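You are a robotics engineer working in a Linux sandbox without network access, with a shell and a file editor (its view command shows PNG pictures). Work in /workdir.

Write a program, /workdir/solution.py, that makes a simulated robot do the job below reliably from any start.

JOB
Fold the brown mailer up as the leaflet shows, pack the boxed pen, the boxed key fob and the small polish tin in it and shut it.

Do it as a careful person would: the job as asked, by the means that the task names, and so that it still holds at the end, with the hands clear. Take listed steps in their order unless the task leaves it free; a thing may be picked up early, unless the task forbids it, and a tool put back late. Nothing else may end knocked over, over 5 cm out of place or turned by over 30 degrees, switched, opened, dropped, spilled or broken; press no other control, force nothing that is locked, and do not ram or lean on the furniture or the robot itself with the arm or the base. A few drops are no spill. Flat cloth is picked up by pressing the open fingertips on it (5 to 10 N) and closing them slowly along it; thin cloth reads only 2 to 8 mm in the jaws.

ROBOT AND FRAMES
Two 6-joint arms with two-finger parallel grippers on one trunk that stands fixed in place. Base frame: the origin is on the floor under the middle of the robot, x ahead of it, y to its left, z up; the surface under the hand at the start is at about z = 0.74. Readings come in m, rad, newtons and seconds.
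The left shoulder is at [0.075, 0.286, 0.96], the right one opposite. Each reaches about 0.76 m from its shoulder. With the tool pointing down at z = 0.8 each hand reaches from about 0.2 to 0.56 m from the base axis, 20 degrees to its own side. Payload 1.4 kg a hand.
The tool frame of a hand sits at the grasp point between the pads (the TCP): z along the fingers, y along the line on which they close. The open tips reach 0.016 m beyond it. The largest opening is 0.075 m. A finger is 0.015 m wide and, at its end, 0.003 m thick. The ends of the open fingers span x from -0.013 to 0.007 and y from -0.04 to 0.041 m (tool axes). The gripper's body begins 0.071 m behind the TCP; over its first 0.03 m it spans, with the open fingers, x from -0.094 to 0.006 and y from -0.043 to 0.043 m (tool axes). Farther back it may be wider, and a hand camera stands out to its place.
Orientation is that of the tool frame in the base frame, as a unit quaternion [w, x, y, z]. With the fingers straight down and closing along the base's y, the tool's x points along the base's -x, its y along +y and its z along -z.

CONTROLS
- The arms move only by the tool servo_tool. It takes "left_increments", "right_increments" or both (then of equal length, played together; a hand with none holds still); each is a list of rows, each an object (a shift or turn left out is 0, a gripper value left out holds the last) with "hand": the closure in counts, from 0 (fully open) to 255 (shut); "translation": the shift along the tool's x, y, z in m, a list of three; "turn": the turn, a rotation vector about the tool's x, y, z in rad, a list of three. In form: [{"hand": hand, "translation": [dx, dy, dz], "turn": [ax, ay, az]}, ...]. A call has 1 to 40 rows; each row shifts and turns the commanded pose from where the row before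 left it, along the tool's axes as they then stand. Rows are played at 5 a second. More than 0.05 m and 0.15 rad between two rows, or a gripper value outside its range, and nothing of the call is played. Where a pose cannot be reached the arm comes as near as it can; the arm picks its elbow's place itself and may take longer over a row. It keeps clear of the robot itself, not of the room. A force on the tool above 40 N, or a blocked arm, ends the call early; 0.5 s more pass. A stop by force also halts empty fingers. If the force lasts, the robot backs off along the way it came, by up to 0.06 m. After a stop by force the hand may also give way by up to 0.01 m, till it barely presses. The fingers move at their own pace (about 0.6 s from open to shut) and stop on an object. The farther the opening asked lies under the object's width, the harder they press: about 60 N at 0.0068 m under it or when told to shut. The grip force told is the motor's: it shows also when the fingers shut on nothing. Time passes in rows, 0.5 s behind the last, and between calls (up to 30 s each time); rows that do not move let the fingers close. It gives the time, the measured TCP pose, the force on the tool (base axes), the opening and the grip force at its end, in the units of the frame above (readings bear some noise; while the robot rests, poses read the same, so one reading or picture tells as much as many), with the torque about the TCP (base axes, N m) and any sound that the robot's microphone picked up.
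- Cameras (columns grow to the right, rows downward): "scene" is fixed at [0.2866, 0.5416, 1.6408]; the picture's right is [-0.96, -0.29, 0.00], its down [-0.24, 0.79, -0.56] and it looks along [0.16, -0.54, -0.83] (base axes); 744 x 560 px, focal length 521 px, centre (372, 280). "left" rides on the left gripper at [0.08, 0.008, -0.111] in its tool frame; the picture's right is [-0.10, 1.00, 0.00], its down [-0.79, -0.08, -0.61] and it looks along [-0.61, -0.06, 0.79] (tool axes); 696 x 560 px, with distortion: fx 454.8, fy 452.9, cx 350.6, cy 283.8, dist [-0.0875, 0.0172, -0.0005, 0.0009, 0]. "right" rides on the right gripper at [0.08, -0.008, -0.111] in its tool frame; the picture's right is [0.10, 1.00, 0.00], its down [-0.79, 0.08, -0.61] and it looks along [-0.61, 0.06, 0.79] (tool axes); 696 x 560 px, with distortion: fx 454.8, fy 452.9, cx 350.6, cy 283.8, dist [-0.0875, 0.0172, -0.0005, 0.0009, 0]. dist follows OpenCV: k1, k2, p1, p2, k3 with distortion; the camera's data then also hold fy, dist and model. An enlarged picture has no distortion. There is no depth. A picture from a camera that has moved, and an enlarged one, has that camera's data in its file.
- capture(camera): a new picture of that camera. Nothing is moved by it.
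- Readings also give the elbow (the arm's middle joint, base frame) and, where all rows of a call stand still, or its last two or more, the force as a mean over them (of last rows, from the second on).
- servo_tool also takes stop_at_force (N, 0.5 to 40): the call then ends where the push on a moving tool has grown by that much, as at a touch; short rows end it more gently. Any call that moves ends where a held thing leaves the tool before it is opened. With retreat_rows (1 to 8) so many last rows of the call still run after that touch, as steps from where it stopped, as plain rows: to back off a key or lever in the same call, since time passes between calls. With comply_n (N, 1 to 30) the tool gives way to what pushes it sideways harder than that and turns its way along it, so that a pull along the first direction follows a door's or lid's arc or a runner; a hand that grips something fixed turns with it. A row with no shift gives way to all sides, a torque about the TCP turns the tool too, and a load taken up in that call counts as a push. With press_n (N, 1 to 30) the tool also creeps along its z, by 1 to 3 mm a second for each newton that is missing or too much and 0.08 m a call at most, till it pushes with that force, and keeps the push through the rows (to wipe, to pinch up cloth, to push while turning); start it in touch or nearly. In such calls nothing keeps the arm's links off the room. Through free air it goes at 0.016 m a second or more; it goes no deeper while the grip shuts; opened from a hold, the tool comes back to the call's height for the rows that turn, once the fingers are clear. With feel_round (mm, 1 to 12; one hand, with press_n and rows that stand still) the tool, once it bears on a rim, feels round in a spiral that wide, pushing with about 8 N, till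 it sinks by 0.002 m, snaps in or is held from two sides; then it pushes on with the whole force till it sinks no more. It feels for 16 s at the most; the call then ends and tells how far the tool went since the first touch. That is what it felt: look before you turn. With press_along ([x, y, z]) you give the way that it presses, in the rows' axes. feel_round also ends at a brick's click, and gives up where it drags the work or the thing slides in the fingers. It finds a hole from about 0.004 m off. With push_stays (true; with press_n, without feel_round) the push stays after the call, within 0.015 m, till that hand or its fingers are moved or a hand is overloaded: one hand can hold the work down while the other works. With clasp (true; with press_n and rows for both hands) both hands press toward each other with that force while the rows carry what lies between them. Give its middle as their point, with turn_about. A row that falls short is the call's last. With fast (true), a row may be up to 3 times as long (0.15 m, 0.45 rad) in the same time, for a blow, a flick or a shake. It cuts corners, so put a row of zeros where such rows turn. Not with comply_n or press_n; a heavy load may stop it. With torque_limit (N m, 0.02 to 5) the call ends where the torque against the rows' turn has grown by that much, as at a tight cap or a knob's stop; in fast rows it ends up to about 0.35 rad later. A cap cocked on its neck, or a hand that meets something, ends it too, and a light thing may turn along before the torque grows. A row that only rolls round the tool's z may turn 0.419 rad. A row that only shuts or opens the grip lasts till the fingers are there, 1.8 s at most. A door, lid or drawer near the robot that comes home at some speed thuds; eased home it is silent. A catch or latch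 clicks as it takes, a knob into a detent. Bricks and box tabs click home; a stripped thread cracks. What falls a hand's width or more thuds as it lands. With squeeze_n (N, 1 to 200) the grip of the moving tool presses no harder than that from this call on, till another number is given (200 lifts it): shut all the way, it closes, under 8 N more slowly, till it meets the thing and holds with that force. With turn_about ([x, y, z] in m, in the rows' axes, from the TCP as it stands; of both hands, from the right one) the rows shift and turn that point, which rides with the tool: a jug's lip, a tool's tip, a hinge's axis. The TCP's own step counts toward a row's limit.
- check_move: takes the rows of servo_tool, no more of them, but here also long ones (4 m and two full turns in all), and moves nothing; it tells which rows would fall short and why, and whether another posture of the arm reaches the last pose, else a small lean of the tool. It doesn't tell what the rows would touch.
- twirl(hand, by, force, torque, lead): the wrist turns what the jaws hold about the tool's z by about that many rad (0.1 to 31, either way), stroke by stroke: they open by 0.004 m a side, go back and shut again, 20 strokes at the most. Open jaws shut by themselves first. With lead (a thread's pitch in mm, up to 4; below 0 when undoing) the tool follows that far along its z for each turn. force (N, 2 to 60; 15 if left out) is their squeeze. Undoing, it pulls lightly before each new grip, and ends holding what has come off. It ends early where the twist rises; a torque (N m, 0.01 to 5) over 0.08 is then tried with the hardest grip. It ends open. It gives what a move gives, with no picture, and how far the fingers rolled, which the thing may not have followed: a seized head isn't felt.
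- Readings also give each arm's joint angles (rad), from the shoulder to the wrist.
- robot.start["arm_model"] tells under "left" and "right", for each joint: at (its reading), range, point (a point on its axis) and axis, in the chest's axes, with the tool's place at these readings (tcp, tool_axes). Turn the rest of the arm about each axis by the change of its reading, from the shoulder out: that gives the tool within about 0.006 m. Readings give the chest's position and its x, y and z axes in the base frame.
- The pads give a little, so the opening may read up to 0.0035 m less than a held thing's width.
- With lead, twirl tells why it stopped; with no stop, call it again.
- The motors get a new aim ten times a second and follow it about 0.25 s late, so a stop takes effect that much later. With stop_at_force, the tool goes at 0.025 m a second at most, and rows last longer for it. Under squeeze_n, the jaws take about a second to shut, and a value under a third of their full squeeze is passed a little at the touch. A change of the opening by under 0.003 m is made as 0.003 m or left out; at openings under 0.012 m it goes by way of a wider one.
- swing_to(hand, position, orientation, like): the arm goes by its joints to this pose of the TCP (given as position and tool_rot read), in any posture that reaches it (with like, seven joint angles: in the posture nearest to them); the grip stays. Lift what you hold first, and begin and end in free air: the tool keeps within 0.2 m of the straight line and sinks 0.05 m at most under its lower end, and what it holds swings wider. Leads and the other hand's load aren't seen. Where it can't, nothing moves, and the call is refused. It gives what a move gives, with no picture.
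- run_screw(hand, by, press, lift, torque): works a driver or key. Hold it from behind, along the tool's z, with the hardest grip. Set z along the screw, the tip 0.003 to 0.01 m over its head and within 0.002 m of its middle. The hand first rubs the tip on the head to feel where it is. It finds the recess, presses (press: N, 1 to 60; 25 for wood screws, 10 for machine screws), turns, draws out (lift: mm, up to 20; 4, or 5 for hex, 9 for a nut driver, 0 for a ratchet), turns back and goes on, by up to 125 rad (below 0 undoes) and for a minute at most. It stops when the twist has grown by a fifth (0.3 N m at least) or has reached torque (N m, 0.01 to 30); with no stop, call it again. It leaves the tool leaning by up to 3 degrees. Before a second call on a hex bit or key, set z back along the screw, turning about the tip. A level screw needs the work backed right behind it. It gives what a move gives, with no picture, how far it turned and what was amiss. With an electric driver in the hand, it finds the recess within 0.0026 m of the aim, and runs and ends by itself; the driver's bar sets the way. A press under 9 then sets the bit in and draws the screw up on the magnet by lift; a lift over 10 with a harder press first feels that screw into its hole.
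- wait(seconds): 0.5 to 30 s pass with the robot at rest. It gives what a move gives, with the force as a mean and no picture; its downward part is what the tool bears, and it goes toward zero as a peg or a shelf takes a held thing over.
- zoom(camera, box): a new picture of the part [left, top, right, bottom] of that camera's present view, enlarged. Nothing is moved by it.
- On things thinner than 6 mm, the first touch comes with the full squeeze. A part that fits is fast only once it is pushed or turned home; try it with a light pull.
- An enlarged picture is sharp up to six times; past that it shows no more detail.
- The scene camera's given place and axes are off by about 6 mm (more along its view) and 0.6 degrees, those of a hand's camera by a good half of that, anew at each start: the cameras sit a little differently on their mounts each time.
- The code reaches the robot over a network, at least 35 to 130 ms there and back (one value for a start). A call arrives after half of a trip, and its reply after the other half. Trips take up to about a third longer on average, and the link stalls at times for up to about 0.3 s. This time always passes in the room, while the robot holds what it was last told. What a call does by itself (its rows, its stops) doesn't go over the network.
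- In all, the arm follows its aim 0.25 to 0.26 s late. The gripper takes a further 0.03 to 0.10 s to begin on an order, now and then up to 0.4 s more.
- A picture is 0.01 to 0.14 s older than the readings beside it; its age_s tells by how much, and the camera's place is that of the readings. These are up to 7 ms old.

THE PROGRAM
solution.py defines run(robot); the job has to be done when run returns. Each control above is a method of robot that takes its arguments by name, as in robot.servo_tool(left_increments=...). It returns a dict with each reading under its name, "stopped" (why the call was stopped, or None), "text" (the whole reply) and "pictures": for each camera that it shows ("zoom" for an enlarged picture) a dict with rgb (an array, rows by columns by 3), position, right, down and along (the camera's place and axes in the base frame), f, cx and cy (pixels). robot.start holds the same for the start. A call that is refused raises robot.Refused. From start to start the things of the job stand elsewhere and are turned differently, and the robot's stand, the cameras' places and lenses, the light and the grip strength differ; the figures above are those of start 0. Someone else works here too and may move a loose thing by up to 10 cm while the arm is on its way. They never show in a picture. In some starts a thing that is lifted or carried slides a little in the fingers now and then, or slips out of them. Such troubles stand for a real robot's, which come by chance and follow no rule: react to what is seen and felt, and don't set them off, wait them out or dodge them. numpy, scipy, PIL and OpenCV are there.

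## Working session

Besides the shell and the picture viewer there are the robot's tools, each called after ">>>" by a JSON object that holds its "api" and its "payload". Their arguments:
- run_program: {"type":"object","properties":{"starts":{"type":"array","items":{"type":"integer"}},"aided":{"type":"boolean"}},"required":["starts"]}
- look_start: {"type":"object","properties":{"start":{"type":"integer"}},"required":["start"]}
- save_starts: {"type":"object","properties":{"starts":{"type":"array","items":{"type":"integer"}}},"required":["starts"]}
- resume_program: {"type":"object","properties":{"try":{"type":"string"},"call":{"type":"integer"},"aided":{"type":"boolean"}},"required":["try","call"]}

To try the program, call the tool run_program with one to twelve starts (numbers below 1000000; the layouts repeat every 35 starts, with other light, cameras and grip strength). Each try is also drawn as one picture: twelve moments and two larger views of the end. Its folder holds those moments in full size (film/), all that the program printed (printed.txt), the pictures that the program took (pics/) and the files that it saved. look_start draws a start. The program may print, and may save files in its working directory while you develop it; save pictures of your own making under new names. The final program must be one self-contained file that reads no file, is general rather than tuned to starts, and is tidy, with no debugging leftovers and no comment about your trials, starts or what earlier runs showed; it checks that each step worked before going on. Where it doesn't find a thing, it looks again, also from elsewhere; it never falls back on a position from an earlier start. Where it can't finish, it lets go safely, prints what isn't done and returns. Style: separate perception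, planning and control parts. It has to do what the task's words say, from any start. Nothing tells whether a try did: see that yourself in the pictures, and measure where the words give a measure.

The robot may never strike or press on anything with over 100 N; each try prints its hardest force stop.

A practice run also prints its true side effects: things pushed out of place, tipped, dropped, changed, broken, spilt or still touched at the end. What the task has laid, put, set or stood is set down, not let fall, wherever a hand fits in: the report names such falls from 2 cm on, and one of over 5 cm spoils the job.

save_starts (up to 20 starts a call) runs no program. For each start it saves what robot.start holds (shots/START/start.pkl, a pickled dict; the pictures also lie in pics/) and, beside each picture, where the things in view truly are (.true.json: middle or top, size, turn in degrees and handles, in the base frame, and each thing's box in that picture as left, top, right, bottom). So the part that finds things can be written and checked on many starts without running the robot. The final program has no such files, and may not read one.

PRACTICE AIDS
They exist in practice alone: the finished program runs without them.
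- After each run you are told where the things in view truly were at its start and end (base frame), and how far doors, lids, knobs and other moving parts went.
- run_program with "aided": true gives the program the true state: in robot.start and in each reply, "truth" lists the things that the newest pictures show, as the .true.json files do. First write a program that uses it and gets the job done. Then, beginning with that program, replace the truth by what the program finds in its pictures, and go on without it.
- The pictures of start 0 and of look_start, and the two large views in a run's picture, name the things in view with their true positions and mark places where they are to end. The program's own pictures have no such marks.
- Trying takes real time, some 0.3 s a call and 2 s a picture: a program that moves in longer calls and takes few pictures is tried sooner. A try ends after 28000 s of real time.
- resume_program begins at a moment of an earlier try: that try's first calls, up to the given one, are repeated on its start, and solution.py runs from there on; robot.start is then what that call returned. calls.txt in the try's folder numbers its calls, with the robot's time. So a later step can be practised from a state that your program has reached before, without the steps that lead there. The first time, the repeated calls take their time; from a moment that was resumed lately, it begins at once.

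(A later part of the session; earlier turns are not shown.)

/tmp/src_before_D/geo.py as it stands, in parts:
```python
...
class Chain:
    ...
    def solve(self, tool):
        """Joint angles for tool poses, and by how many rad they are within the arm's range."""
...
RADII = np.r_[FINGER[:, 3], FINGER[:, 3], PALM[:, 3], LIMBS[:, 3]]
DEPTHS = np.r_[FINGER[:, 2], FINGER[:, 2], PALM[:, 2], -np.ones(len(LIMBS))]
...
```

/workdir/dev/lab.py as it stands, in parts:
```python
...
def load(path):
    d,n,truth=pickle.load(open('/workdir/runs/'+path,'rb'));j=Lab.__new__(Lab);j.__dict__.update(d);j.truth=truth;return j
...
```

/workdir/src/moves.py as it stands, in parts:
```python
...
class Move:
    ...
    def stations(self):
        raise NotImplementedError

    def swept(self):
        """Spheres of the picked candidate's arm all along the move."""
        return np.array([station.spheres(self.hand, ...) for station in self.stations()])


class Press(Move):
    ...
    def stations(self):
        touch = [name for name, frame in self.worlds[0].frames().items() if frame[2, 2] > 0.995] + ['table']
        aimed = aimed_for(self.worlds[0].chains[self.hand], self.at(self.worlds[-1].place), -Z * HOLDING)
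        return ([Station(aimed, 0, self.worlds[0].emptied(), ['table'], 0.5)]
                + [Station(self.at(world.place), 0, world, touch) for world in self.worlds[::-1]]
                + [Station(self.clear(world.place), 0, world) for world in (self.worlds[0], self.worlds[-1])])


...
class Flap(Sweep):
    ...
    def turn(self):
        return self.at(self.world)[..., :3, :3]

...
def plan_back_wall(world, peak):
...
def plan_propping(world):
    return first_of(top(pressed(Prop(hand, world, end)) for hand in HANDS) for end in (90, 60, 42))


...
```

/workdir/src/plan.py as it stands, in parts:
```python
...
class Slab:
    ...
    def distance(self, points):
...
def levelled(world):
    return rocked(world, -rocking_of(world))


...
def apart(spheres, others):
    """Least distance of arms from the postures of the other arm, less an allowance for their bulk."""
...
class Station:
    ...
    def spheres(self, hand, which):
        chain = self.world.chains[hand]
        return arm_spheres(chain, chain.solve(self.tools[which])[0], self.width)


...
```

```bash
cd /workdir; tail -qn1 runs/094_start*/log.txt; head -qn1 runs/094_start17/log.txt; for a in "17 759 828" "9 600 665" "0 676 725" "5 648 715"; do set -- $a; awk "/^LOOK $2 /,/^LOOK $3 /" runs/094_start$1/log.txt | cut -c1-150 | grep -v LOOK | awk '/press 28/{n++; if(n>3 && n%6) next} {print}'; done
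```

```text
real 1704 cpu 224
real 291 cpu 56
real 1574 cpu 192
real 270 cpu 68
real 1557 cpu 190
real 1307 cpu 199
/workdir/runs/094_start17 Thu Dec 31 23:25:21 2026
PLAN roll the right inner wall over 0.63
    Roll right 228 z [ 7.4 -0.  -6.7] x [-6.7  0.  -7.4] spot [  15. -228.    0.] f0.00
    FrontClamp left 0 z [ 0.3 -3.8 -9.2] x [ 0.   9.2 -3.8] spot [-63.  50.  46.] f0.00
  confirm 762 1486s sh0.94 n364 d1
  clamped 0.0025 767 1496s [ 1.5 -3.3  1.4] F[-0.1  0.5  0.1] k0.0 FW87 BW75 L9
  in 774 1506s [  2.2 -13.9  -0.7] F[-3.9  1.5  3.8] k1.0 FW88 BW75 ROW17 RWT28 RIW10
  stage 46 775 1508s [7.  0.7 5. ] F[-3.8  0.   2.8] k1.0 FW88 ROW48 RWT27 RIW9
  stage 65 776 1510s [ 4.5 -0.3  6.6] F[-2.5  0.2  1.2] k0.7 FW88 ROW63 RWT26 RIW8
  stage 84 777 1511s [ 4.2 -2.   4.6] F[-2.7  0.2  1.6] k0.6 FW88 ROW78 RWT27 RIW9
  stage 109 778 1513s [3.3 3.8 5.2] F[-2.7  0.1  0.9] k0.9 FW88 ROW90 RWT30 RIW10
  stage 139 779 1514s [2.8 3.3 4.7] F[-2.  -0.2 -0.7] k0.9 FW88 ROW90 RWT48 RIW15
  stage 169 780 1516s [3.6 0.4 2.1] F[-2.4 -0.7 -1. ] k1.0 FW88 ROW90 RWT54 RIW38
  stage 199 781 1518s [4.  1.3 6.1] F[-1.9 -1.8 -1.3] k1.1 FW88 BW72 ROW90 RWT40 RIW76
  stage 228 782 1519s [ 6.   8.9 16. ] F[ 0.7 -2.7 -4.6] k1.3 FW88 BW72 ROW90 RWT33 RIW93
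  settled 784 1521s [ 7.8  7.9 12.3] F[-1.8 -5.  -3.7] k1.7 FW88 BW72 ROW89 RWT30 RIW98
  pinch 0.0313 790 1530s [13.   9.6 19.6] F[ 1.5 -1.1 -6.9] k1.7 FW88 BW74 ROW90 RWT27 RIW112
  pinch 0.0276 791 1534s [13.   7.7 19.4] F[ 1.5 -0.9 -7.3] k1.7 FW88 BW75 ROW90 RWT30 RIW114
  pinch 0.0237 792 1537s [13.3  6.2 19.3] F[ 3.6  0.3 -8.2] k1.7 FW88 BW77 ROW90 RWT34 RIW115
  pinch 0.0190 793 1540s [13.2  4.2 19.2] F[ 4.   0.7 -8.8] k1.7 FW88 BW78 ROW90 RWT40 RIW117
  pinch 0.0103 794 1544s [13.2  1.  18.7] F[ 4.7  1.2 -9.8] k1.7 FW88 BW79 ROW90 RWT49 RIW125
  pinch 0.0085 795 1547s [12.9  0.1 18.3] F[ 4.5  1.3 -9.5] k1.7 FW88 BW81 ROW90 RWT54 RIW124
  press 10 0.0143 799 1552s [12.1 -0.7 12.1] F[ -0.1  -5.1 -10.2] k1.7 FW88 BW82 ROW90 RWT54 RIW121
  press 16 0.0142 800 1553s [12.4 -0.6 12.4] F[  1.1  -5.  -16. ] k1.7 FW88 BW82 ROW90 RWT58 RIW118
  press 22 0.0140 801 1554s [10.8 -1.7  7.3] F[  3.2  -4.6 -20.8] k1.7 FW88 BW82 ROW90 RWT65 RIW111
   FORCE 802 {'right': 30}
  press 28 0.0139 802 1556s [11.1 -1.9  6.7] F[  4.1  -4.8 -26.4] k1.7 FW88 BW83 ROW90 RWT69 RIW107
   FORCE 803 {'right': 32}
  press 28 0.0140 803 1557s [11.1 -1.8  6.6] F[  4.   -4.8 -26.2] k1.7 FW88 BW83 ROW90 RWT70 RIW106
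   FORCE 804 {'right': 32}
  press 28 0.0140 804 1558s [11.1 -1.8  6.5] F[  4.   -4.8 -26.2] k1.7 FW88 BW83 ROW90 RWT70 RIW106
   FORCE 805 {'right': 31}
   FORCE 806 {'right': 32}
   FORCE 807 {'right': 31}
  press 28 0.0140 807 1561s [11.1 -1.9  6.6] F[  4.   -4.8 -26.2] k1.7 FW88 BW83 ROW90 RWT70 RIW106
   FORCE 808 {'right': 32}
   FORCE 809 {'right': 32}
   FORCE 810 {'right': 31}
   FORCE 811 {'right': 32}
   FORCE 812 {'right': 32}
   FORCE 813 {'right': 32}
  press 28 0.0140 813 1568s [11.4 -2.   6.6] F[  3.9  -4.8 -26.1] k1.7 FW88 BW83 ROW90 RWT70 RIW106
   FORCE 814 {'right': 32}
   FORCE 815 {'right': 32}
   FORCE 816 {'right': 32}
   FORCE 817 {'right': 31}
PLAN roll the right inner wall over 0.71
    Roll right 228 z [ 7.4 -0.  -6.7] x [-6.7 -0.  -7.4] spot [  15. -228.    0.] f0.00
    FrontClamp left 0 z [ 0.3 -3.8 -9.2] x [ 0.   9.2 -3.8] spot [-63.  50.  46.] f0.00
  confirm 603 1222s sh0.89 n380 d1
   moved 606 mailer [4. 1. 0.] yaw-1 tilt0
  clamped 0.0024 608 1233s [ 1.  -0.7  1.4] F[-1.2 -0.2  0.7] k0.0 FW88 BW74 L9
  in 615 1245s [ 1.6 -4.6  3.2] F[ 1.8  1.2 -2.1] k1.0 FW88 BW74 ROW23 RWT30 RIW15
  stage 54 616 1247s [2.5 7.3 8.1] F[ 5.5  1.3 -6.8] k1.0 FW88 ROW55 RWT26 RIW12
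  stage 77 617 1249s [1.1 2.  7.4] F[ 1.8  0.9 -3. ] k0.5 FW88 ROW73 RWT26 RIW13
  stage 104 618 1251s [1.1 5.6 7. ] F[ 1.4  0.9 -2.3] k0.5 FW88 ROW89 RWT29 RIW14
  stage 140 619 1253s [0.2 3.  7.6] F[ 1.7  0.8 -3.2] k0.5 FW88 ROW90 RWT44 RIW21
  stage 170 620 1255s [-1.   3.9  7.6] F[ 2.   0.3 -3.9] k0.9 FW88 BW74 ROW90 RWT59 RIW30
  stage 200 621 1256s [-3.1  3.9  4.6] F[ 3.2  0.1 -7.4] k1.2 FW88 BW74 ROW90 RWT43 RIW78
  stage 228 622 1258s [-0.8 10.3 12.1] F[ 3.2 -2.4 -6. ] k1.3 FW88 BW74 ROW89 RWT37 RIW94
  settled 624 1260s [1.6 9.1 7.2] F[ 4.1 -4.5 -7.8] k1.7 FW88 BW74 ROW89 RWT34 RIW100
  pinch 0.0238 630 1269s [ 6.6  9.8 15.9] F[  9.3   2.4 -14.3] k1.7 FW88 BW77 ROW90 RWT38 RIW115
  pinch 0.0172 631 1272s [ 6.6  6.8 15.5] F[  9.5   2.7 -14.6] k1.7 FW88 BW78 ROW90 RWT45 RIW118
  pinch 0.0086 632 1275s [ 5.8  4.1 15.1] F[  8.6   3.1 -13.6] k1.7 FW88 BW80 ROW90 RWT54 RIW124
  press 10 0.0121 636 1280s [4.5 6.1 9.9] F[  0.8  -4.3 -10.9] k1.7 FW88 BW82 ROW90 RWT54 RIW122
  press 16 0.0117 637 1282s [ 4.4  6.7 10.4] F[  3.8  -3.1 -17.1] k1.7 FW88 BW82 ROW90 RWT56 RIW120
  press 22 0.0114 638 1283s [3.  5.7 7.5] F[  4.8  -3.3 -22.8] k1.7 FW88 BW82 ROW90 RWT59 RIW117
   FORCE 639 {'right': 30}
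  press 28 0.0112 639 1284s [2.6 5.5 4.5] F[  5.2  -4.  -27.4] k1.7 FW88 BW82 ROW90 RWT64 RIW113
   FORCE 640 {'right': 30}
  press 28 0.0112 640 1285s [2.6 5.4 4.4] F[  5.2  -4.  -27.4] k1.7 FW88 BW83 ROW90 RWT66 RIW111
   FORCE 641 {'right': 30}
  press 28 0.0112 641 1287s [2.6 5.3 4. ] F[  5.1  -4.  -27.2] k1.7 FW88 BW83 ROW90 RWT68 RIW109
   FORCE 642 {'right': 30}
   FORCE 643 {'right': 30}
  press 28 0.0112 644 1290s [2.8 5.4 4. ] F[  5.   -4.1 -27.1] k1.7 FW88 BW83 ROW90 RWT70 RIW108
   FORCE 645 {'right': 31}
   FORCE 648 {'right': 30}
   FORCE 649 {'right': 30}
   FORCE 650 {'right': 30}
  press 28 0.0114 650 1298s [3.  5.2 4. ] F[  4.9  -4.1 -26.9] k1.7 FW88 BW83 ROW90 RWT70 RIW108
   FORCE 651 {'right': 30}
   FORCE 652 {'right': 30}
   FORCE 654 {'right': 30}
PLAN roll the right inner wall over 0.64
    Roll right 228 z [ 7.4  0.  -6.7] x [-6.7 -0.  -7.4] spot [  15. -228.    0.] f0.00
    FrontClamp left 0 z [ 0.3 -3.8 -9.2] x [ 0.   9.2 -3.8] spot [-63.  50.  46.] f0.00
  confirm 679 1383s sh0.94 n398 d0
   moved 683 mailer [7. 1. 0.] yaw-1 tilt0
  clamped 0.0024 685 1393s [5.1 1.6 2.1] F[ 0.3 -0.7 -1.7] k0.0 FW88 BW75 L10
  in 692 1405s [ 4.  -6.3  3. ] F[ 0.   1.4 -0.7] k1.0 FW88 BW75 ROW33 RWT20 RIW17
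  stage 64 693 1407s [5.8 7.3 7.9] F[-0.3  0.1 -0.7] k1.0 FW88 ROW70 RWT12 RIW9
  stage 83 694 1408s [3.9 4.9 6.2] F[-0.   0.2 -1.1] k0.5 FW88 ROW85 RWT12 RIW9
  stage 108 695 1410s [2.1 3.4 5.9] F[-0.1  0.5 -1.5] k0.5 FW88 ROW90 RWT20 RIW15
  stage 138 696 1412s [2.1 4.  7.1] F[ 2.   1.7 -2.9] k0.6 FW88 ROW90 RWT39 RIW19
  stage 168 697 1413s [3.6 5.6 8.3] F[ 0.8  0.3 -3.7] k0.8 FW88 ROW90 RWT59 RIW22
  stage 198 698 1415s [2.3 5.2 1.8] F[-0.2 -0.6 -3.9] k1.2 FW88 BW74 ROW88 RWT46 RIW73
  stage 228 699 1417s [ 4.2 11.9  9.8] F[ 1.  -2.7 -4.9] k1.3 FW88 BW74 ROW89 RWT39 RIW92
  settled 701 1418s [4.1 9.  6.5] F[ 0.9 -3.7 -5.6] k1.7 FW88 ROW89 RWT36 RIW99
  pinch 0.0184 707 1427s [11.4  8.1 13.6] F[ 3.5  0.2 -6.9] k1.7 FW88 BW77 ROW90 RWT45 RIW118
  pinch 0.0082 708 1430s [10.3  4.9 12.7] F[ 2.1  0.6 -5.3] k1.7 FW88 BW79 ROW90 RWT54 RIW124
   !! 712 stopped stopped in row 1 (right hand): the held thing left the tool; the commanded pose is now the measured one
  TROUBLE stopped in row 1 (right hand): the held thing left the tool; the commanded pose is now the measured one 714 1437s 
   moved 719 mailer [ 1. -8. -1.] yaw+0 tilt0
   moved 720 mailer [-10.  22.   0.] yaw-2 tilt0
PLAN roll the right inner wall over 0.70
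    Roll right 228 z [ 7.4  0.  -6.7] x [-6.7 -0.  -7.4] spot [  15. -228.    0.] f0.00
    FrontClamp left 0 z [ 0.3 -3.8 -9.2] x [ 0.   9.2 -3.8] spot [-63.  50.  46.] f0.00
  confirm 651 1332s sh0.94 n441 d1
   moved 655 mailer [12.  1.  0.] yaw-2 tilt0
   moved 656 mailer [-4.  0.  0.] yaw+2 tilt0
  clamped 0.0025 657 1343s [5.8 1.5 5.5] F[-0.5 -0.7 -4.1] k0.0 FW87 BW76 L9
  in 664 1357s [ 3.4 -0.9  4.6] F[ 0.1  0.4 -0.8] k1.0 FW87 ROW38 RWT33 RIW8
  stage 63 665 1359s [1.7 5.6 7.7] F[ 0.9  0.2 -1.8] k1.0 FW87 ROW66 RWT26 RIW5
  stage 86 666 1360s [1.6 1.9 5.6] F[ 0.5  0.6 -1.1] k0.5 FW87 ROW85 RWT27 RIW5
  stage 112 667 1362s [1.1 2.1 6.7] F[ 0.4  0.8 -1.4] k0.5 FW87 ROW90 RWT35 RIW8
  stage 142 668 1364s [1.3 2.6 6.1] F[-0.   0.4 -1.4] k0.7 FW87 ROW90 RWT51 RIW14
  stage 172 669 1366s [0.4 3.7 5.7] F[ 0.7 -0.1 -3.2] k0.9 FW87 BW75 ROW90 RWT62 RIW28
  stage 202 670 1367s [-2.4  2.7  2.4] F[ 1.6 -0.9 -5.1] k1.2 FW87 BW75 ROW89 RWT48 RIW75
  stage 228 671 1369s [-0.7  7.8  8.2] F[ 2.1 -2.4 -4.7] k1.3 FW87 BW75 ROW89 RWT42 RIW93
  settled 673 1370s [1.4 6.1 3.6] F[ 2.9 -3.6 -4.5] k1.6 FW87 BW76 ROW89 RWT39 RIW99
  pinch 0.0170 679 1380s [ 7.3  4.9 11.7] F[ 4.4  1.1 -7.9] k1.6 FW87 BW78 ROW90 RWT47 RIW118
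  pinch 0.0084 680 1383s [ 6.5  2.3 11.1] F[ 3.7  1.5 -7.1] k1.6 FW87 BW80 ROW90 RWT55 RIW124
  press 10 0.0121 684 1389s [7.9 4.3 9.7] F[  1.   -4.3 -10.2] k1.6 FW87 BW82 ROW90 RWT54 RIW121
  press 16 0.0115 685 1390s [7.6 4.9 9.6] F[  3.8  -3.3 -16.1] k1.6 FW87 BW82 ROW90 RWT56 RIW120
  press 22 0.0115 686 1391s [6.4 4.4 7.8] F[  4.4  -4.1 -20.7] k1.6 FW87 BW82 ROW90 RWT58 RIW119
  press 28 0.0115 687 1392s [5.4 4.4 3.2] F[  5.   -4.6 -25.6] k1.6 FW87 BW82 ROW90 RWT60 RIW117
  press 28 0.0112 688 1394s [5.4 4.3 2.9] F[  5.   -4.7 -25.6] k1.6 FW87 BW82 ROW90 RWT62 RIW114
  press 28 0.0112 689 1395s [5.3 4.3 2.8] F[  4.8  -4.6 -25.8] k1.6 FW87 BW82 ROW90 RWT65 RIW112
  press 28 0.0112 692 1398s [5.6 3.9 2.4] F[  4.5  -4.7 -25.4] k1.6 FW87 BW83 ROW90 RWT70 RIW108
  press 28 0.0112 698 1406s [5.8 4.  2.4] F[  4.6  -4.6 -25.5] k1.6 FW87 BW83 ROW90 RWT70 RIW108
   !! 704 right hand out of reach, approached as far as the arm can row 1 (row 1: the arm can't take that pose from this posture; short by 0.0 m and 0
   moved 711 mailer [-14.  -6.   0.] yaw-7 tilt0
```

```bash
cd /workdir; for f in $(grep -l "SOUND" runs/*/log.txt runs/*/printed.txt 2>/dev/null | tail -8); do echo == $f; grep -B9 -A2 -m1 "SOUND" $f | cut -c1-140; done | tail -90
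```

```text
== runs/073_start17/log.txt
start 530 w0.0088 [90.0, 69.2, 110.8] tab v97.04 z3.51 ears 89.6 89.6 walls 86.07717517225 83.59325033107635 F [ 1.3  0.4 -3.8] heel [-28.4 
pinch5 531 w0.0092 [90.0, 69.2, 110.8] tab v97.04 z3.51 ears 89.6 89.6 walls 86.0771752045118 83.59325847978234 F [ 0.1  0.1 -0.2] heel [-28
f 8 533 w0.0094 [90.0, 69.1, 110.9] tab v97.05 z3.53 ears 89.6 89.6 walls 86.07717552695486 83.59327492240618 F [  0.6   0.4 -11. ] heel [-2
f 16 534 w0.0095 [90.0, 69.2, 110.8] tab v97.04 z3.51 ears 89.6 89.6 walls 85.17795033808784 83.59327417420026 F [ -2.8   0.9 -14.7] heel [-
f 24 535 w0.0094 [90.0, 69.6, 110.4] tab v97.03 z3.47 ears 89.6 89.6 walls 86.07711256622402 83.0 F [ -5.7   1.6 -18.9] heel [-29.2 101.8  8
f 32 536 w0.0094 [89.9, 71.4, 108.7] tab v97.08 z3.28 ears 89.6 89.6 walls 85.5430773263705 83.1 F [ -7.7   2.  -24.4] heel [-29.  101.8  78
CK pressed 536
   SOUND 537 heard: click, click
loose 537 w0.0140 [89.7, 80.2, 99.1] tab v95.83 z2.30 ears 89.5 89.5 walls 86.38569974564834 83.5 F [ -8.2   3.9 -22.3] heel [-29.1 102.   7
pinch 5 538 w0.0094 [89.7, 81.6, 98.7] tab v97.05 z2.13 ears 89.5 89.5 walls 87.73850627653906 85.3 F [ -1.9   1.3 -31.5] heel [-28.3 102.4 
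== runs/074_start17/log.txt
  off 476 813s [-1.2  2.5  1.5] F[ 0.1 -0.2 -1.9] k1.0 (0.433 0.166 0.743 y4 t1) FW~83 BW=82 L~8 LFE=86 LBE=81 LOW=44 RFE=90 RBE=90 ROW=90 R
CK pinched 476
  press 24 0.0090 479 818s [13.7 10.3 13.3] F[  3.7   0.8 -27.3] k2.0 (0.433 0.164 0.744 y5 t1) FW~83 BW=82 L~9 LFE=86 LBE=81 LOW=43 RFE=90 
  loose 480 820s [14.  11.3 13.2] F[  2.5  -1.2 -23.4] k2.0 (0.433 0.164 0.745 y5 t2) FW~83 BW=83 L~9 LFE=86 LBE=81 LOW=42 RFE=90 RBE=90 ROW
  again 0.0085 483 824s [2.7 3.9 2.3] F[-0.4 -0.6 -0.3] k2.0 (0.424 0.158 0.742 y5 t0) FW~83 BW=82 L~9 LFE=86 LBE=80 LOW=41 RFE=90 RBE=90 RO
  press 30 0.0085 486 828s [2.9 5.  6.2] F[  7.3   1.2 -30.3] k2.0 (0.424 0.157 0.742 y5 t0) FW~82 BW=82 L~10 LFE=86 LBE=80 LOW=41 RFE=90 RB
  loose 487 834s [4.2 6.3 5.2] F[  5.8  -0.2 -30.4] k2.0 (0.424 0.157 0.742 y6 t1) FW~83 BW=83 L~9 LFE=86 LBE=80 LOW=41 RFE=90 RBE=90 ROW=90
  again 0.0085 490 839s [1.  4.5 1.8] F[ 0.4 -0.8 -0.8] k2.0 (0.421 0.158 0.742 y5 t0) FW~84 BW=83 L~8 LFE=86 LBE=80 LOW=40 RFE=90 RBE=90 RO
  press 35 0.0085 493 844s [2.3 5.3 6.3] F[ 10.4   2.3 -40.3] k2.0 (0.421 0.158 0.742 y5 t0) FW~84 BW=83 L~8 LFE=86 LBE=80 LOW=40 RFE=90 RBE
   SOUND 494 heard: click, click | click, click
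  loose 494 845s [2.7 6.3 5.4] F[  7.9   0.3 -38.2] k2.0 (0.421 0.158 0.745 y5 t2) FW~84 BW=84 L~9 LFE=86 LBE=80 LOW=40 RFE=90 RBE=90 ROW=90
CK one 498
== runs/076_start17/log.txt
  pinch 0.0156 526 895s [ 6.5 -7.2  7.6] F[-0.7  2.8  0.4] k1.2 (0.452 0.140 0.742 y2 t0) FW~88 BW=87 L~8 LFE=90 LBE=90 LOW=90 LWT=77 LIW=93
CK pinched2 526
  press 24 0.0173 529 899s [11.2 -9.   9. ] F[ -1.4   2.5 -19.5] k1.2 (0.452 0.140 0.741 y2 t0) FW~88 BW=87 L~8 LFE=90 LBE=90 LOW=89 LWT=77 
  loose 530 901s [11.3 -9.   9. ] F[ -1.4   2.5 -19.3] k1.2 (0.452 0.140 0.741 y2 t0) FW~88 BW=87 L~8 LFE=90 LBE=90 LOW=89 LWT=77 LIW=94 RFE
  again 0.0118 533 905s [ 6.  -6.2  6. ] F[-1.9  1.5  0. ] k1.2 (0.451 0.140 0.743 y3 t1) FW~88 BW=88 L~8 LFE=90 LBE=90 LOW=90 LWT=70 LIW=10
  press 30 0.0120 536 909s [ 6.1 -6.   5.5] F[  3.5   0.9 -28.9] k1.2 (0.451 0.140 0.741 y3 t0) FW~87 BW=88 L~8 LFE=90 LBE=90 LOW=90 LWT=70 
  loose 537 911s [ 6.8 -5.9  5.7] F[  2.8   1.  -28.2] k1.2 (0.451 0.140 0.741 y3 t0) FW~87 BW=88 L~8 LFE=90 LBE=90 LOW=90 LWT=71 LIW=106 RF
  again 0.0088 540 915s [ 1.1 -4.1  3.5] F[ 1.8  0.  -4. ] k1.2 (0.450 0.140 0.742 y4 t0) FW~88 BW=87 L~8 LFE=90 LBE=90 LOW=90 LWT=73 LIW=10
  press 35 0.0088 543 919s [ 3.9 -4.7  5.1] F[  7.4   0.  -38.6] k1.2 (0.450 0.140 0.741 y4 t0) FW~87 BW=87 L~8 LFE=90 LBE=90 LOW=90 LWT=74 
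   SOUND 544 heard: click, click | click, click
   !! 544 stopped stopped in row 1 (left hand): the force on the tool passed its limit at 68 N (the readings are from after the stop); the c
CK fail 545
== runs/078_start17/log.txt
  32 519 882s [ 5.4 -6.1  6.9] F[ 0.5  2.2 -1.3] k1.2 (0.450 0.140 0.742 y3 t0) FW=88 BW=87 L=8 LFE=90 LBE~90 LOW=89 LWT=98 LIW~54 RFE=90 RB
  settled 522 884s [ 5.3 -4.9  5.1] F[ 2.7  4.1 -6.7] k1.2 (0.450 0.140 0.741 y3 t0) FW=88 BW=87 L=8 LFE=90 LBE~90 LOW=89 LWT=98 LIW~54 RFE=
  pinch 0.0189 523 887s [ 6.1 -7.7  5.4] F[ 0.1  3.1 -2.4] k1.2 (0.451 0.142 0.742 y2 t0) FW=88 BW=87 L=8 LFE=90 LBE~90 LOW=89 LWT=86 LIW~54
  pinch 0.0179 524 890s [ 6.4 -7.4  5.6] F[ 0.1  3.1 -2.4] k1.2 (0.451 0.142 0.742 y2 t0) FW=88 BW=87 L=8 LFE=90 LBE~90 LOW=89 LWT=83 LIW~54
  pinch 0.0168 525 893s [ 7.  -7.1  6. ] F[-0.   3.1 -2.3] k1.2 (0.451 0.142 0.742 y2 t0) FW=88 BW=87 L=8 LFE=90 LBE~90 LOW=89 LWT=80 LIW~54
  pinch 0.0151 526 896s [ 7.4 -6.6  6.2] F[-0.3  3.  -2. ] k1.2 (0.452 0.142 0.742 y2 t0) FW=88 BW=87 L=8 LFE=90 LBE~90 LOW=89 LWT=76 LIW~54
  pinch 0.0086 527 899s [ 6.8 -2.1  5.5] F[ 5.2  0.9 -7.2] k1.2 (0.451 0.142 0.741 y2 t0) FW=88 BW=87 L=8 LFE=90 LBE~90 LOW=90 LWT=72 LIW~54
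CK pinched2 527
  loose 0.0127 529 902s [6.6 0.9 5. ] F[ 4.9  3.1 -9.1] k1.2 (0.451 0.143 0.742 y2 t0) FW=88 BW=87 L=8 LFE=90 LBE~90 LOW=90 LWT=77 LIW~54 RF
   SOUND 530 heard: click, click | click, click
  down 530 903s [8.2 0.5 9.7] F[ 3.7  3.2 -7.1] k1.2 (0.451 0.143 0.741 y2 t0) FW=88 BW=87 L=8 LFE=90 LBE~90 LOW=90 LWT=80 LIW~54 RFE=90 RBE
  press 6 531 904s [9.  0.5 6.8] F[ 0.7  3.8 -7.5] k1.2 (0.451 0.143 0.741 y2 t0) FW=88 BW=88 L=8 LFE=90 LBE~90 LOW=90 LWT=80 LIW~54 RFE=90 
```

```bash
cd /workdir; grep -l "SOUND" runs/*/log.txt | tr '\n' ' '; for r in 079 080 081 082 083; do for f in runs/${r}_start*/log.txt; do if grep -q "press" $f; then echo == $f; grep -E "pinch|press|SOUND|loose|down|out" $f | sed -E 's/\(0\.[0-9 .]+y-?[0-9]+ t[0-9]+\)//; s/ L[FB]E.[0-9]+//g; s/ LOW.[0-9]+//' | cut -c1-150 | head -14; fi; done; done; ls runs/094_start9/pics | head -3; ls runs/094_start9/film
```

```text
runs/073_start17/log.txt runs/074_start17/log.txt runs/076_start17/log.txt runs/078_start17/log.txt == runs/080_start17/log.txt
  down 636 1083s [-3.4  8.5 -2.3] F[-0.6 -0.4 -3.7] k0.0  FW=90 BW=91 L=82 TF=48 LLWg=96 LWT=82 LIW=98 RFE~90 RBE~90 RLWg~98 ROW=90 RWT=88 RIW~91
  down 637 1084s [-1.1  7.2  3.2] F[ 2.8 -1.4 -8.3] k0.0  FW=90 BW=91 L=86 TF=43 LLWg=96 LWT=82 LIW=98 RFE~90 RBE~90 RLWg~98 ROW=90 RWT=88 RIW~91
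  press 638 1085s [-0.5  5.7  3.1] F[  2.8  -1.1 -13. ] k0.0  FW=90 BW=91 L=87 TF=44 LLWg=96 LWT=82 LIW=98 RFE~90 RBE~90 RLWg~98 ROW=90 RWT=88 RIW~91
  press 639 1086s [-0.4  5.5  2. ] F[  1.1   0.6 -16.3] k0.0  FW=91 BW=91 L=87 TF=43 LLWg=96 LWT=82 LIW=98 RFE~90 RBE~90 RLWg~98 ROW=90 RWT=88 RIW~91
== runs/081_start17/log.txt
  down 640 1086s [ 0.4  5.1 -0.3] F[ 2.8 -3.8 -8.5] k0.0  FW=89 BW=91 L=79 TF=99 LLWg=96 LWT=82 LIW=98 RFE~90 RBE~90 RLWg~98 ROW~90 RWT=88 RIW~91
  down 641 1087s [ 0.2  6.3 -0.6] F[ 3.5 -4.6 -9.6] k0.0  FW=89 BW=91 L=91 TF=88 LLWg=96 LWT=82 LIW=98 RFE~90 RBE~90 RLWg~98 ROW~90 RWT=88 RIW~91
  press 642 1088s [ 1.   5.6 -0.2] F[  1.   -2.4 -11.2] k0.0  FW=89 BW=91 L=91 TF=88 LLWg=96 LWT=82 LIW=98 RFE~90 RBE~90 RLWg~98 ROW~90 RWT=88 RIW~91
  press 643 1089s [ 0.6  6.1 -1.4] F[  0.2  -1.8 -16.7] k0.0  FW=89 BW=91 L=91 TF=88 LLWg=96 LWT=82 LIW=98 RFE~90 RBE~90 RLWg~98 ROW~90 RWT=88 RIW~91
== runs/082_start17/log.txt
  down 0.0333 635 1084s [-1.1  2.  -2.4] F[ 1.5  0.2 -1.2] k0.0  FW=90 BW=90 L=-22 TF~53 LLWg=96 LWT=82 LIW=98 RFE~90 RBE=90 RLWg=98 ROW=90 RWT=89 RIW
  down 0.0333 638 1088s [-2.5 -3.9 -7.5] F[-1.9 -1.3  5.2] k0.0  FW=90 BW=90 L=-22 TF~53 LLWg~96 LWT=82 LIW=98 RFE=90 RBE=90 RLWg~98 ROW=90 RWT=89 RIW
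  down 0.0333 641 1090s [0.1 2.  1.3] F[-0.  -0.3 -1.7] k0.0  FW=90 BW=90 L=-22 TF~53 LLWg~96 LWT=82 LIW=98 RFE=90 RBE=90 RLWg~98 ROW=90 RWT=89 RIW=91
  down 0.0351 665 1123s [-0.6 -0.1 -3.5] F[-0.2 -0.6  1.7] k0.0  FW=90 BW=90 L=-22 TF~53 LLWg~96 LWT=82 LIW=98 RFE=90 RBE=90 RLWg=98 ROW=90 RWT=89 RIW
  down 0.0351 668 1126s [3.1 1.7 0.1] F[-0.3 -0.5  1.1] k0.0  FW=90 BW=90 L=-22 TF~53 LLWg~96 LWT=82 LIW=98 RFE=90 RBE=90 RLWg=98 ROW=90 RWT=89 RIW=91
  down 0.0351 671 1129s [ 1.3 -1.1 -5.4] F[-0.6 -0.8  2.1] k0.0  FW=90 BW=90 L=-22 TF~53 LLWg~96 LWT~82 LIW=98 RFE=90 RBE=90 RLWg=98 ROW=90 RWT=89 RIW
  down 0.0468 694 1160s [ 0.6 -0.9 -5.1] F[-0.4 -1.2  2.9] k0.0  FW=90 BW=90 L=-22 TF~53 LLWg=96 LWT=82 LIW=98 RFE=90 RBE~90 RLWg~98 ROW~90 RWT=89 RIW
  down 0.0468 697 1164s [2.9 2.3 1.8] F[-0.3 -0.6  0.9] k0.0  FW=90 BW=90 L=-22 TF~53 LLWg=96 LWT=82 LIW=98 RFE=90 RBE~90 RLWg~98 ROW~90 RWT=89 RIW=91
  down 0.0468 700 1166s [ 0.1  0.3 -5.2] F[-0.4 -1.1  1.8] k0.0  FW=90 BW=90 L~-22 TF~53 LLWg~96 LWT=82 LIW=98 RFE=90 RBE=90 RLWg~98 ROW=90 RWT=89 RIW
  down 732 1203s [-4.5  6.8 -5.9] F[ 1.8 -2.7 -6.7] k0.0  FW=90 BW=91 L=86 TF=48 LLWg=96 LWT=82 LIW=98 RFE~90 RBE~90 RLWg=98 ROW~90 RWT=88 RIW~91
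  down 733 1204s [2.9 4.5 5. ] F[  4.2  -5.3 -11.5] k0.0  FW=90 BW=91 L=86 TF=46 LLWg=96 LWT=82 LIW=98 RFE~90 RBE~90 RLWg=98 ROW~90 RWT=88 RIW~91
  press 734 1205s [3.8 4.2 4.9] F[  3.1  -4.3 -14.5] k0.0  FW=91 BW=91 L=87 TF=46 LLWg=96 LWT=82 LIW=98 RFE~90 RBE~90 RLWg=98 ROW~90 RWT=88 RIW~91
  press 735 1206s [3.6 4.2 4.3] F[  2.4  -3.7 -20.2] k0.0  FW=91 BW=91 L=87 TF=46 LLWg=96 LWT=82 LIW=98 RFE~90 RBE~90 RLWg=98 ROW~90 RWT=88 RIW~91
== runs/083_start17/log.txt
  down 736 1206s [-3.8  8.2 -1.7] F[  4.9  -4.8 -11.4] k0.0  FW=90 BW=91 L=82 TF=63 LLWg=96 LWT=82 LIW=98 RFE=90 RBE~90 RLWg=98 ROW~89 RWT=88 RIW=91
  down 737 1208s [7.2 3.5 8.9] F[  4.4  -4.6 -12.2] k0.0  FW=90 BW=90 L=83 TF=73 LLWg=96 LWT=82 LIW=98 RFE=90 RBE~90 RLWg=98 ROW~90 RWT=88 RIW=91
  press 738 1209s [7.8 2.7 8.8] F[  2.8  -3.3 -14.5] k0.0  FW=90 BW=90 L=83 TF=73 LLWg=96 LWT=82 LIW=98 RFE=90 RBE~90 RLWg=98 ROW~90 RWT=88 RIW=91
  press 739 1210s [8.4 2.6 7.9] F[  1.1  -2.1 -18.6] k0.0  FW=91 BW=90 L=83 TF=73 LLWg=96 LWT=82 LIW=98 RFE=90 RBE~90 RLWg=99 ROW~90 RWT=88 RIW=91
000_left.json
000_left.png
000_right.json
00_0s.png
01_45s.png
02_89s.png
03_148s.png
04_218s.png
05_367s.png
06_510s.png
07_755s.png
08_884s.png
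09_1088s.png
10_1275s.png
11_1490s.png
```

```bash
cd /workdir; awk '/^ITEMS/,/^LOOK 205/' runs/094_start17/log.txt | cut -c1-170 | grep -v ^LOOK;  awk '/^LOOK 151/,/^LOOK 176/' runs/094_start11/log.txt | cut -c1-170| grep -v ^LOOK; awk '/^LOOK 123/,/^LOOK 130/' runs/094_start2/log.txt | cut -c1-100 | head; grep ITEMS runs/094_start2/log.txt
```

```text
ITEMS pen (0.399 -0.254 40.5) tin (0.276 -0.213 0.0) fob (0.355 -0.314 40.5) board (0.354 -0.251 40.5) []
PLAN bend the back wall 1.29
    Hook left 45 z [-1.5 -0.6 -9.9] x [-3.4  9.4 -0. ] spot [234.5 119.5   0. ] f0.90
    Press right 0 z [ 3.2  5.2 -7.9] x [-4.4 -6.5 -6.1] spot [-10.  30.   3.] f0.00
  confirm 54 148s sh0.97 n401 d1
  in 67 166s [ 3.1 -3.1  1.1] F[-4.4 -1.  -0.9] k1.0 
  stage 45 68 169s [-21.6   0.2 -18.8] F[-0.3 -0.1  1.4] k1.0 
  off 70 173s [-0.7  0.7 -0.3] F[-0.2 -0.3  1.6] k1.0 
PLAN bend the back wall 1.31
    Hook left 45 z [-1.6 -0.6 -9.9] x [-3.4  9.4 -0. ] spot [234.5 119.5   0. ] f0.90
    Press right 0 z [ 3.1  5.2 -7.9] x [-4.5 -6.5 -6.1] spot [-10.  30.   3.] f0.00
  confirm 82 208s sh0.96 n408 d0
  in 94 225s [ 3.3 -3.4  1.2] F[-4.6 -1.2 -0.8] k1.0 
   !! 95 stopped stopped in row 7 (right hand): the force on the tool passed its limit at 40 N (the readings are from after the stop); the commanded pose is now the measu
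  TROUBLE stopped in row 7 (right hand): the force on the tool passed its limit at 40 N (the readings are from after the stop); the commanded pose is now the measured one
PLAN bend the back wall 1.27
    Hook left 45 z [-1.6 -0.6 -9.9] x [-3.4  9.4 -0. ] spot [234.5 119.5   0. ] f0.90
    Press right 0 z [ 1.2  6.  -7.9] x [-9.9  0.3 -1.2] spot [-10.  30.   3.] f0.00
  confirm 111 260s sh0.97 n380 d0
  in 124 278s [ 2.  -0.7  1.3] F[-4.4 -1.4 -0.4] k1.0 
  stage 45 125 281s [-0.2  0.7 -1.9] F[-4.3 -1.3 -0.6] k1.0 BW41 L13 LLWg6
  off 127 285s [ 0.3  0.1 -2.2] F[-0.2 -0.1  1.3] k1.6 BW10 L-2
   moved 129 mailer [ 1.  0. 10.] yaw+0 tilt9
PLAN bend the front wall 0.24
    Prop right 60 z [ 6.4  4.2 -6.5] x [-1.7  9.   4.1] spot [-131.5  -75.     0. ] f0.00
    Press left 0 z [ 0.  -1.4 -9.9] x [-6.4  7.6 -1.1] spot [ 10. -80.   3.] f0.00
    place [37. 16. 25.] 0.59 134 296s 
PLAN drag 0.00
    Press right 0 z [ 1.7  0.  -9.8] x [-1.4  9.9 -0.2] spot [ -20. -140.    3.] f0.00
    Press left 0 z [ 1.7  0.  -9.8] x [-7.8 -6.2 -1.4] spot [  0. 140.   3.] f0.00
  confirm 139 322s sh0.95 n395 d1
   moved 141 mailer [ -1.   0. -10.] yaw+0 tilt0
  confirm 145 332s sh0.92 n361 d1
   moved 149 mailer [36. 51.  0.] yaw+2 tilt0
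  dragged 149 339s [-0.1 -4.9  1.6] F[ 2.2  2.2 -6.9] k0.0 
  dragged 149 339s [4.2 1.1 1.2] F[ 1.7  0.5 -7.1] k0.0 
   moved 153 mailer [ 2.  1. 11.] yaw+0 tilt10
PLAN bend the front wall 0.49
    Prop right 90 z [ 8.2  1.7 -5.5] x [-1.4  9.8  1. ] spot [-131.5  -75.     0. ] f0.25
    Press left 0 z [-0.8 -7.4 -6.7] x [-7.5  4.8 -4.4] spot [ 10. -80.   3.] f0.00
  confirm 162 367s sh0.92 n390 d1
   moved 165 mailer [4. 4. 1.] yaw+0 tilt11
  under 166 372s [0.3 0.4 0.2] F[ 1.2  0.4 -0.7] k1.0 BW12
   moved 169 mailer [ 0. -1. -5.] yaw+0 tilt7
   moved 170 mailer [-1.  1. -8.] yaw+0 tilt0
  stage 49 172 380s [-22.2  -1.8 -23.2] F[ 0.1 -2.9  8. ] k1.0 FW18 BW12
  off 174 384s [ 2.3 -1.4  0.7] F[-2.2 -1.1  0.1] k1.0 FW5 BW12
   moved 176 mailer [ 0.  1. 10.] yaw+0 tilt9
PLAN bend the front wall 0.57
    Prop right 90 z [ 8.   1.7 -5.7] x [-1.4  9.8  1. ] spot [-131.5  -75.     0. ] f0.00
    Press left 0 z [-4.5 -5.2 -7.3] x [-2.5  8.6 -4.5] spot [-10. -80.   3.] f0.00
  confirm 185 417s sh0.90 n332 d1
  under 191 423s [-0.5 -1.8 -1.9] F[-2.8 -1.4  2.2] k1.0 FW5 BW13
   moved 193 mailer [-1. -1. -4.] yaw+0 tilt6
   moved 194 mailer [ 0.  0. -7.] yaw+0 tilt0
  stage 51 196 430s [-17.3  -3.4 -22. ] F[ 0.  -2.2  6.7] k1.0 FW26 BW13
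  off 198 434s [ 1.2 -1.8 -1.9] F[-3.  -1.6  2.2] k1.0 FW10 BW13
   moved 200 mailer [ 1.  0. 10.] yaw+0 tilt10
PLAN bend the front wall 0.60
    Prop right 90 z [ 7.6  2.3 -6. ] x [ 1.  -9.6 -2.5] spot [-131.5  -75.     0. ] f0.00
    Press left 0 z [-0.1 -5.9 -8.1] x [-2.8  7.7 -5.7] spot [ 10. -30.   3.] f0.00
  confirm 155 336s sh0.94 n420 d1
   moved 159 mailer [5. 2. 0.] yaw+1 tilt10
  under 161 342s [-2.  -0.7 -3.5] F[-10.4  -2.2  14.1] k1.0 BW11
   moved 164 mailer [ 0. -1. -6.] yaw+0 tilt4
   moved 165 mailer [ 0.  0. -5.] yaw+0 tilt0
  stage 44 167 350s [-15.9  -5.  -29.5] F[-3.9 -2.2 19.3] k1.0 FW11 BW11
  off 169 354s [ 3.7  0.2 -6.3] F[-11.3  -3.4  18.1] k1.0 BW11
   moved 171 mailer [ 1.  1. 12.] yaw+0 tilt10
LOOK 123 261s sh0.94 n862 d8 (0.319 0.166 18.4) r8 BW10 L-3 LWT4 LIW-5 RWT4 RIW-7 | true  | real 170
PLAN bend the front wall -inf
    place [34.5 16.  10. ] -inf 123 261s 
    place [34.5 22.  10. ] -inf 123 261s 
    place [34.5 16.   0. ] -inf 123 261s 
    place [34.5 22.   0. ] -inf 123 261s 
    place [34.5 28.  10. ] -inf 123 261s 
    place [34.5 28.   0. ] -inf 123 261s 
    place [ 34.5  16.  -10. ] -inf 123 261s 
    place [ 34.5  22.  -10. ] -inf 123 261s 
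ITEMS pen (0.454 -0.295 163.5) fob (0.376 -0.288 163.5) tin (0.423 -0.166 0.0) board (0.429 -0.248 163.5) []
```

```bash
cd /workdir; for s in 9 0 5; do grep -A12 "^PLAN bend the front" runs/094_start$s/log.txt | grep -E "Prop|under|stage" | tail -6| cut -c1-130; done; grep -E "^ *(68|95|172)\b" runs/094_start17/calls.txt | cut -c1-300; cat > /tmp/t2.py <<'E'
import sys;sys.path.insert(0,'/workdir/dev')
from lab import *
np.set_printoptions(precision=3)
for ck,att in (('094_start17/ck/0158.pkl',0),('094_start11/ck/0151.pkl',4),('094_start9/ck/0069.pkl',0)):
    j=load(ck);w=levelled(j.world);w.attempt=att;s,p,h=plan_propping(w);print(ck,s,w.place[:3,:3].T@p.turn[:,2],p.hand)
    for st in p.stations()[:3]:
        sp=st.spheres(p.hand,...);d=np.min([t.distance(sp) for t in TRUNK],0)-RADII+(DEPTHS<-.5);k=np.argsort(d)[:2]
        print('  ',[(d[i].round(3),sp[i],RADII[i],DEPTHS[i].round(2)) for i in k],'apart %.3f'%apart(sp,h.swept()[:2]))
j=load('094_start17/ck/0077.pkl');w=levelled(j.world);w.attempt=1;s,p,h=plan_back_wall(w,52);print(s,[float(apart(sp,h.swept()[:2])) for sp in p.swept()])
print(w.chains['right'].solve(h.at(w.place))[0],[w.chains['left'].solve(st.tools)[0] for st in p.stations()[:4]])
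E
python3 /tmp/t2.py; grep -n "def arm_spheres" -B32 -A14 src/geo.py
```

```text
    Prop right 90 z [ 6.8 -0.  -7.3] x [  0. -10.   0.] spot [-131.5  -75.     0. ] f0.00
  under 80 192s [-0.2  1.1  0.7] F[ 4.3 -0.6 -2.6] k1.0 BW10
  stage 46 86 200s [-12.9  -2.6 -11.9] F[ 4.6 -0.1  1.7] k1.0 FW29 BW10
  stage 70 87 202s [-6.2 -2.1 -4.2] F[ 5.9 -0.2 -0.4] k1.4 FW63 BW10
  stage 90 88 203s [-3.2 -1.8 -2.6] F[ 4.7 -0.   0.2] k1.6 FW88 BW10
    Prop right 90 z [ 8.   1.7 -5.7] x [-1.4  9.8  1. ] spot [-131.5  -75.     0. ] f0.50
  under 175 377s [-1.1 -1.1 -2.4] F[-8.  -4.   5.9] k1.0 BW10
  stage 45 180 384s [-16.   -2.8 -20.9] F[ 1.3 -1.4  5. ] k1.0 FW21 BW10
  stage 69 181 386s [14.5 -0.6 10.9] F[ 3.   0.7 -0. ] k1.5 FW85 BW10
  stage 90 182 387s [10.9  0.5  6.7] F[ 2.7  0.5 -1.4] k1.1 FW99 BW10
    Prop right 90 z [ 5.7  1.  -8.1] x [-0.7 -9.8 -1.7] spot [-131.5  -75.     0. ] f0.00
    Prop right 90 z [ 7.7  0.6 -6.3] x [-0.4 -9.9 -1.4] spot [-131.5  -75.     0. ] f0.00
  under 103 250s [-0.2  0.2 -0.2] F[ 0.9 -0.2 -0.7] k1.0 BW11
  stage 45 109 259s [-18.1  -7.  -18.3] F[ 4.9 -0.   2.1] k1.0 FW20 BW11
  stage 69 110 260s [-7.7 -4.1 -7.5] F[ 7.8  0.1 -1.1] k1.7 FW55 BW11
  stage 90 111 262s [ 0.4 -4.5  0.7] F[ 3.2 -0.3  0.9] k2.0 FW86 BW11
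68 169.1 s servo_tool
95 227.3 s servo_tool
172 379.7 s servo_tool
094_start17/ck/0158.pkl 0.4895868485415667 [ 0.696  0.174 -0.696] right
   [(np.float64(0.008), array([0.202, 0.061, 0.884]), np.float64(0.022), np.float64(-0.11)), (np.float64(0.032), array([0.216, 0.043, 0.879]), np.float64(0.009), np.float64(-0.11))] apart 0.062
   [(np.float64(0.042), array([0.226, 0.072, 0.91 ]), np.float64(0.022), np.float64(-0.11)), (np.float64(0.063), array([0.239, 0.053, 0.905]), np.float64(0.009), np.float64(-0.11))] apart 0.044
   [(np.float64(0.074), array([0.253, 0.084, 0.927]), np.float64(0.022), np.float64(-0.11)), (np.float64(0.095), array([0.266, 0.065, 0.922]), np.float64(0.009), np.float64(-0.11))] apart 0.027
094_start11/ck/0151.pkl 0.5980103566838204 [ 0.654  0.232 -0.72 ] right
   [(np.float64(0.038), array([0.231, 0.043, 0.916]), np.float64(0.034), np.float64(-0.16)), (np.float64(0.041), array([0.246, 0.057, 0.894]), np.float64(0.034), np.float64(-0.14))] apart 0.060
   [(np.float64(0.054), array([0.249, 0.112, 0.864]), np.float64(0.019), np.float64(-0.08)), (np.float64(0.057), array([0.256, 0.061, 0.913]), np.float64(0.034), np.float64(-0.14))] apart 0.050
   [(np.float64(0.066), array([0.261, 0.117, 0.878]), np.float64(0.019), np.float64(-0.08)), (np.float64(0.073), array([0.261, 0.122, 0.842]), np.float64(0.012), np.float64(-0.05))] apart 0.041
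094_start9/ck/0069.pkl 0.4864495571247964 [ 0.574 -0.    -0.819] right
   [(np.float64(0.036), array([0.23 , 0.005, 0.914]), np.float64(0.034), np.float64(-0.16)), (np.float64(0.038), array([0.245, 0.013, 0.889]), np.float64(0.034), np.float64(-0.14))] apart 0.071
   [(np.float64(0.051), array([0.246, 0.051, 0.848]), np.float64(0.019), np.float64(-0.08)), (np.float64(0.053), array([0.254, 0.017, 0.91 ]), np.float64(0.034), np.float64(-0.14))] apart 0.061
   [(np.float64(0.065), array([0.26 , 0.058, 0.864]), np.float64(0.019), np.float64(-0.08)), (np.float64(0.073), array([0.261, 0.053, 0.829]), np.float64(0.012), np.float64(-0.05))] apart 0.049
1.3087110476686223 [0.12123903632164001, 0.08560673892498016, 0.056786343455314636, 0.01995626464486122, 0.12228228151798248, 0.10620088875293732]
[ 0.93   0.759  1.824 -0.01   1.287 -0.329] [array([ 0.09 ,  1.03 ,  1.187,  1.004,  1.397, -0.765]), array([ 0.18 ,  0.594,  1.746,  0.554,  1.582, -0.682]), array([ 0.267,  0.362,  2.024,  0.328,  1.729, -0.634]), array([ 0.389,  0.168,  2.27 ,  0.122,  1.911, -0.586])]
191-        return joints, margin - 10 * np.maximum(span - upper - fore, 0)
192-
193-
194-def finger_spheres():
195-    """Spheres that fill a finger, as x, y from the pad, z and radius in the tool's axes."""
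196-    spheres = []
197-    for z, back, radius in ((0.0135, -0.0065, 0.0015), (0.007, -0.012, 0.002), (-0.001, -0.019, 0.003),
198-                            (-0.011, -0.028, 0.004), (-0.023, -0.038, 0.006), (-0.036, -0.05, 0.009),
199-                            (-0.051, -0.085, 0.012)):
200-        count = int((0.0065 - back - 2 * radius) / (0.008 + radius)) + 2
201-        spheres += [(x, radius, z, radius) for x in np.linspace(back + radius, 0.0065 - radius, count)]
202-    return np.array(spheres)
203-
204-
205-FINGER = finger_spheres()
206-PALM = np.array([(x, y, -0.079, 0.019) for x in np.linspace(-0.078, -0.01, 4) for y in (-0.028, 0, 0.028)]
207-                + [(-0.044, 0, z, 0.034) for z in (-0.11, -0.135, -0.165)]
208-                + [(x, 0, -0.111, 0.009) for x in (0, 0.02, 0.04, 0.06)] + [(0.083, 0, -0.114, 0.022)])
209-LIMBS = np.array([(1, 0.08, z, 0.045) for z in (1.1, 1.16, 1.224)]
210-                 + [(2, x, 1.284, 0.042) for x in np.linspace(0.11, 0.325, 6)]
211-                 + [(3, 0.36, 1.32, 0.035), (3, 0.399, 1.33, 0.038)])
212-RADII = np.r_[FINGER[:, 3], FINGER[:, 3], PALM[:, 3], LIMBS[:, 3]]
213-DEPTHS = np.r_[FINGER[:, 2], FINGER[:, 2], PALM[:, 2], -np.ones(len(LIMBS))]
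214-BULK = 0.006 + np.r_[np.zeros(2 * len(FINGER) + len(PALM) - 1), 0.03, np.full(len(LIMBS), 0.016)]
215-
216-
217-def hand_spheres(tool, width):
218-    finger = FINGER[:, :3] + Y * width / 2
219-    local = np.r_[finger, finger * [1, -1, 1], PALM[:, :3]]
220-    return local @ np.swapaxes(tool[..., :3, :3], -1, -2) + tool[..., None, :3, 3]
221-
222-
223:def arm_spheres(chain, joints, width):
224-    """Centres of the spheres that fill an arm; RADII holds their sizes."""
225-    links = chain.links(joints)
226-    carriers = links[..., LIMBS[:, 0].astype(int), :, :]
227-    limbs = turned(carriers, np.c_[LIMBS[:, 1], np.full(len(LIMBS), 0.3 * chain.sign), LIMBS[:, 2]])
228-    return np.concatenate([hand_spheres(links[..., 5, :, :] @ chain.home, width), limbs + carriers[..., :3, 3]], -2)
```

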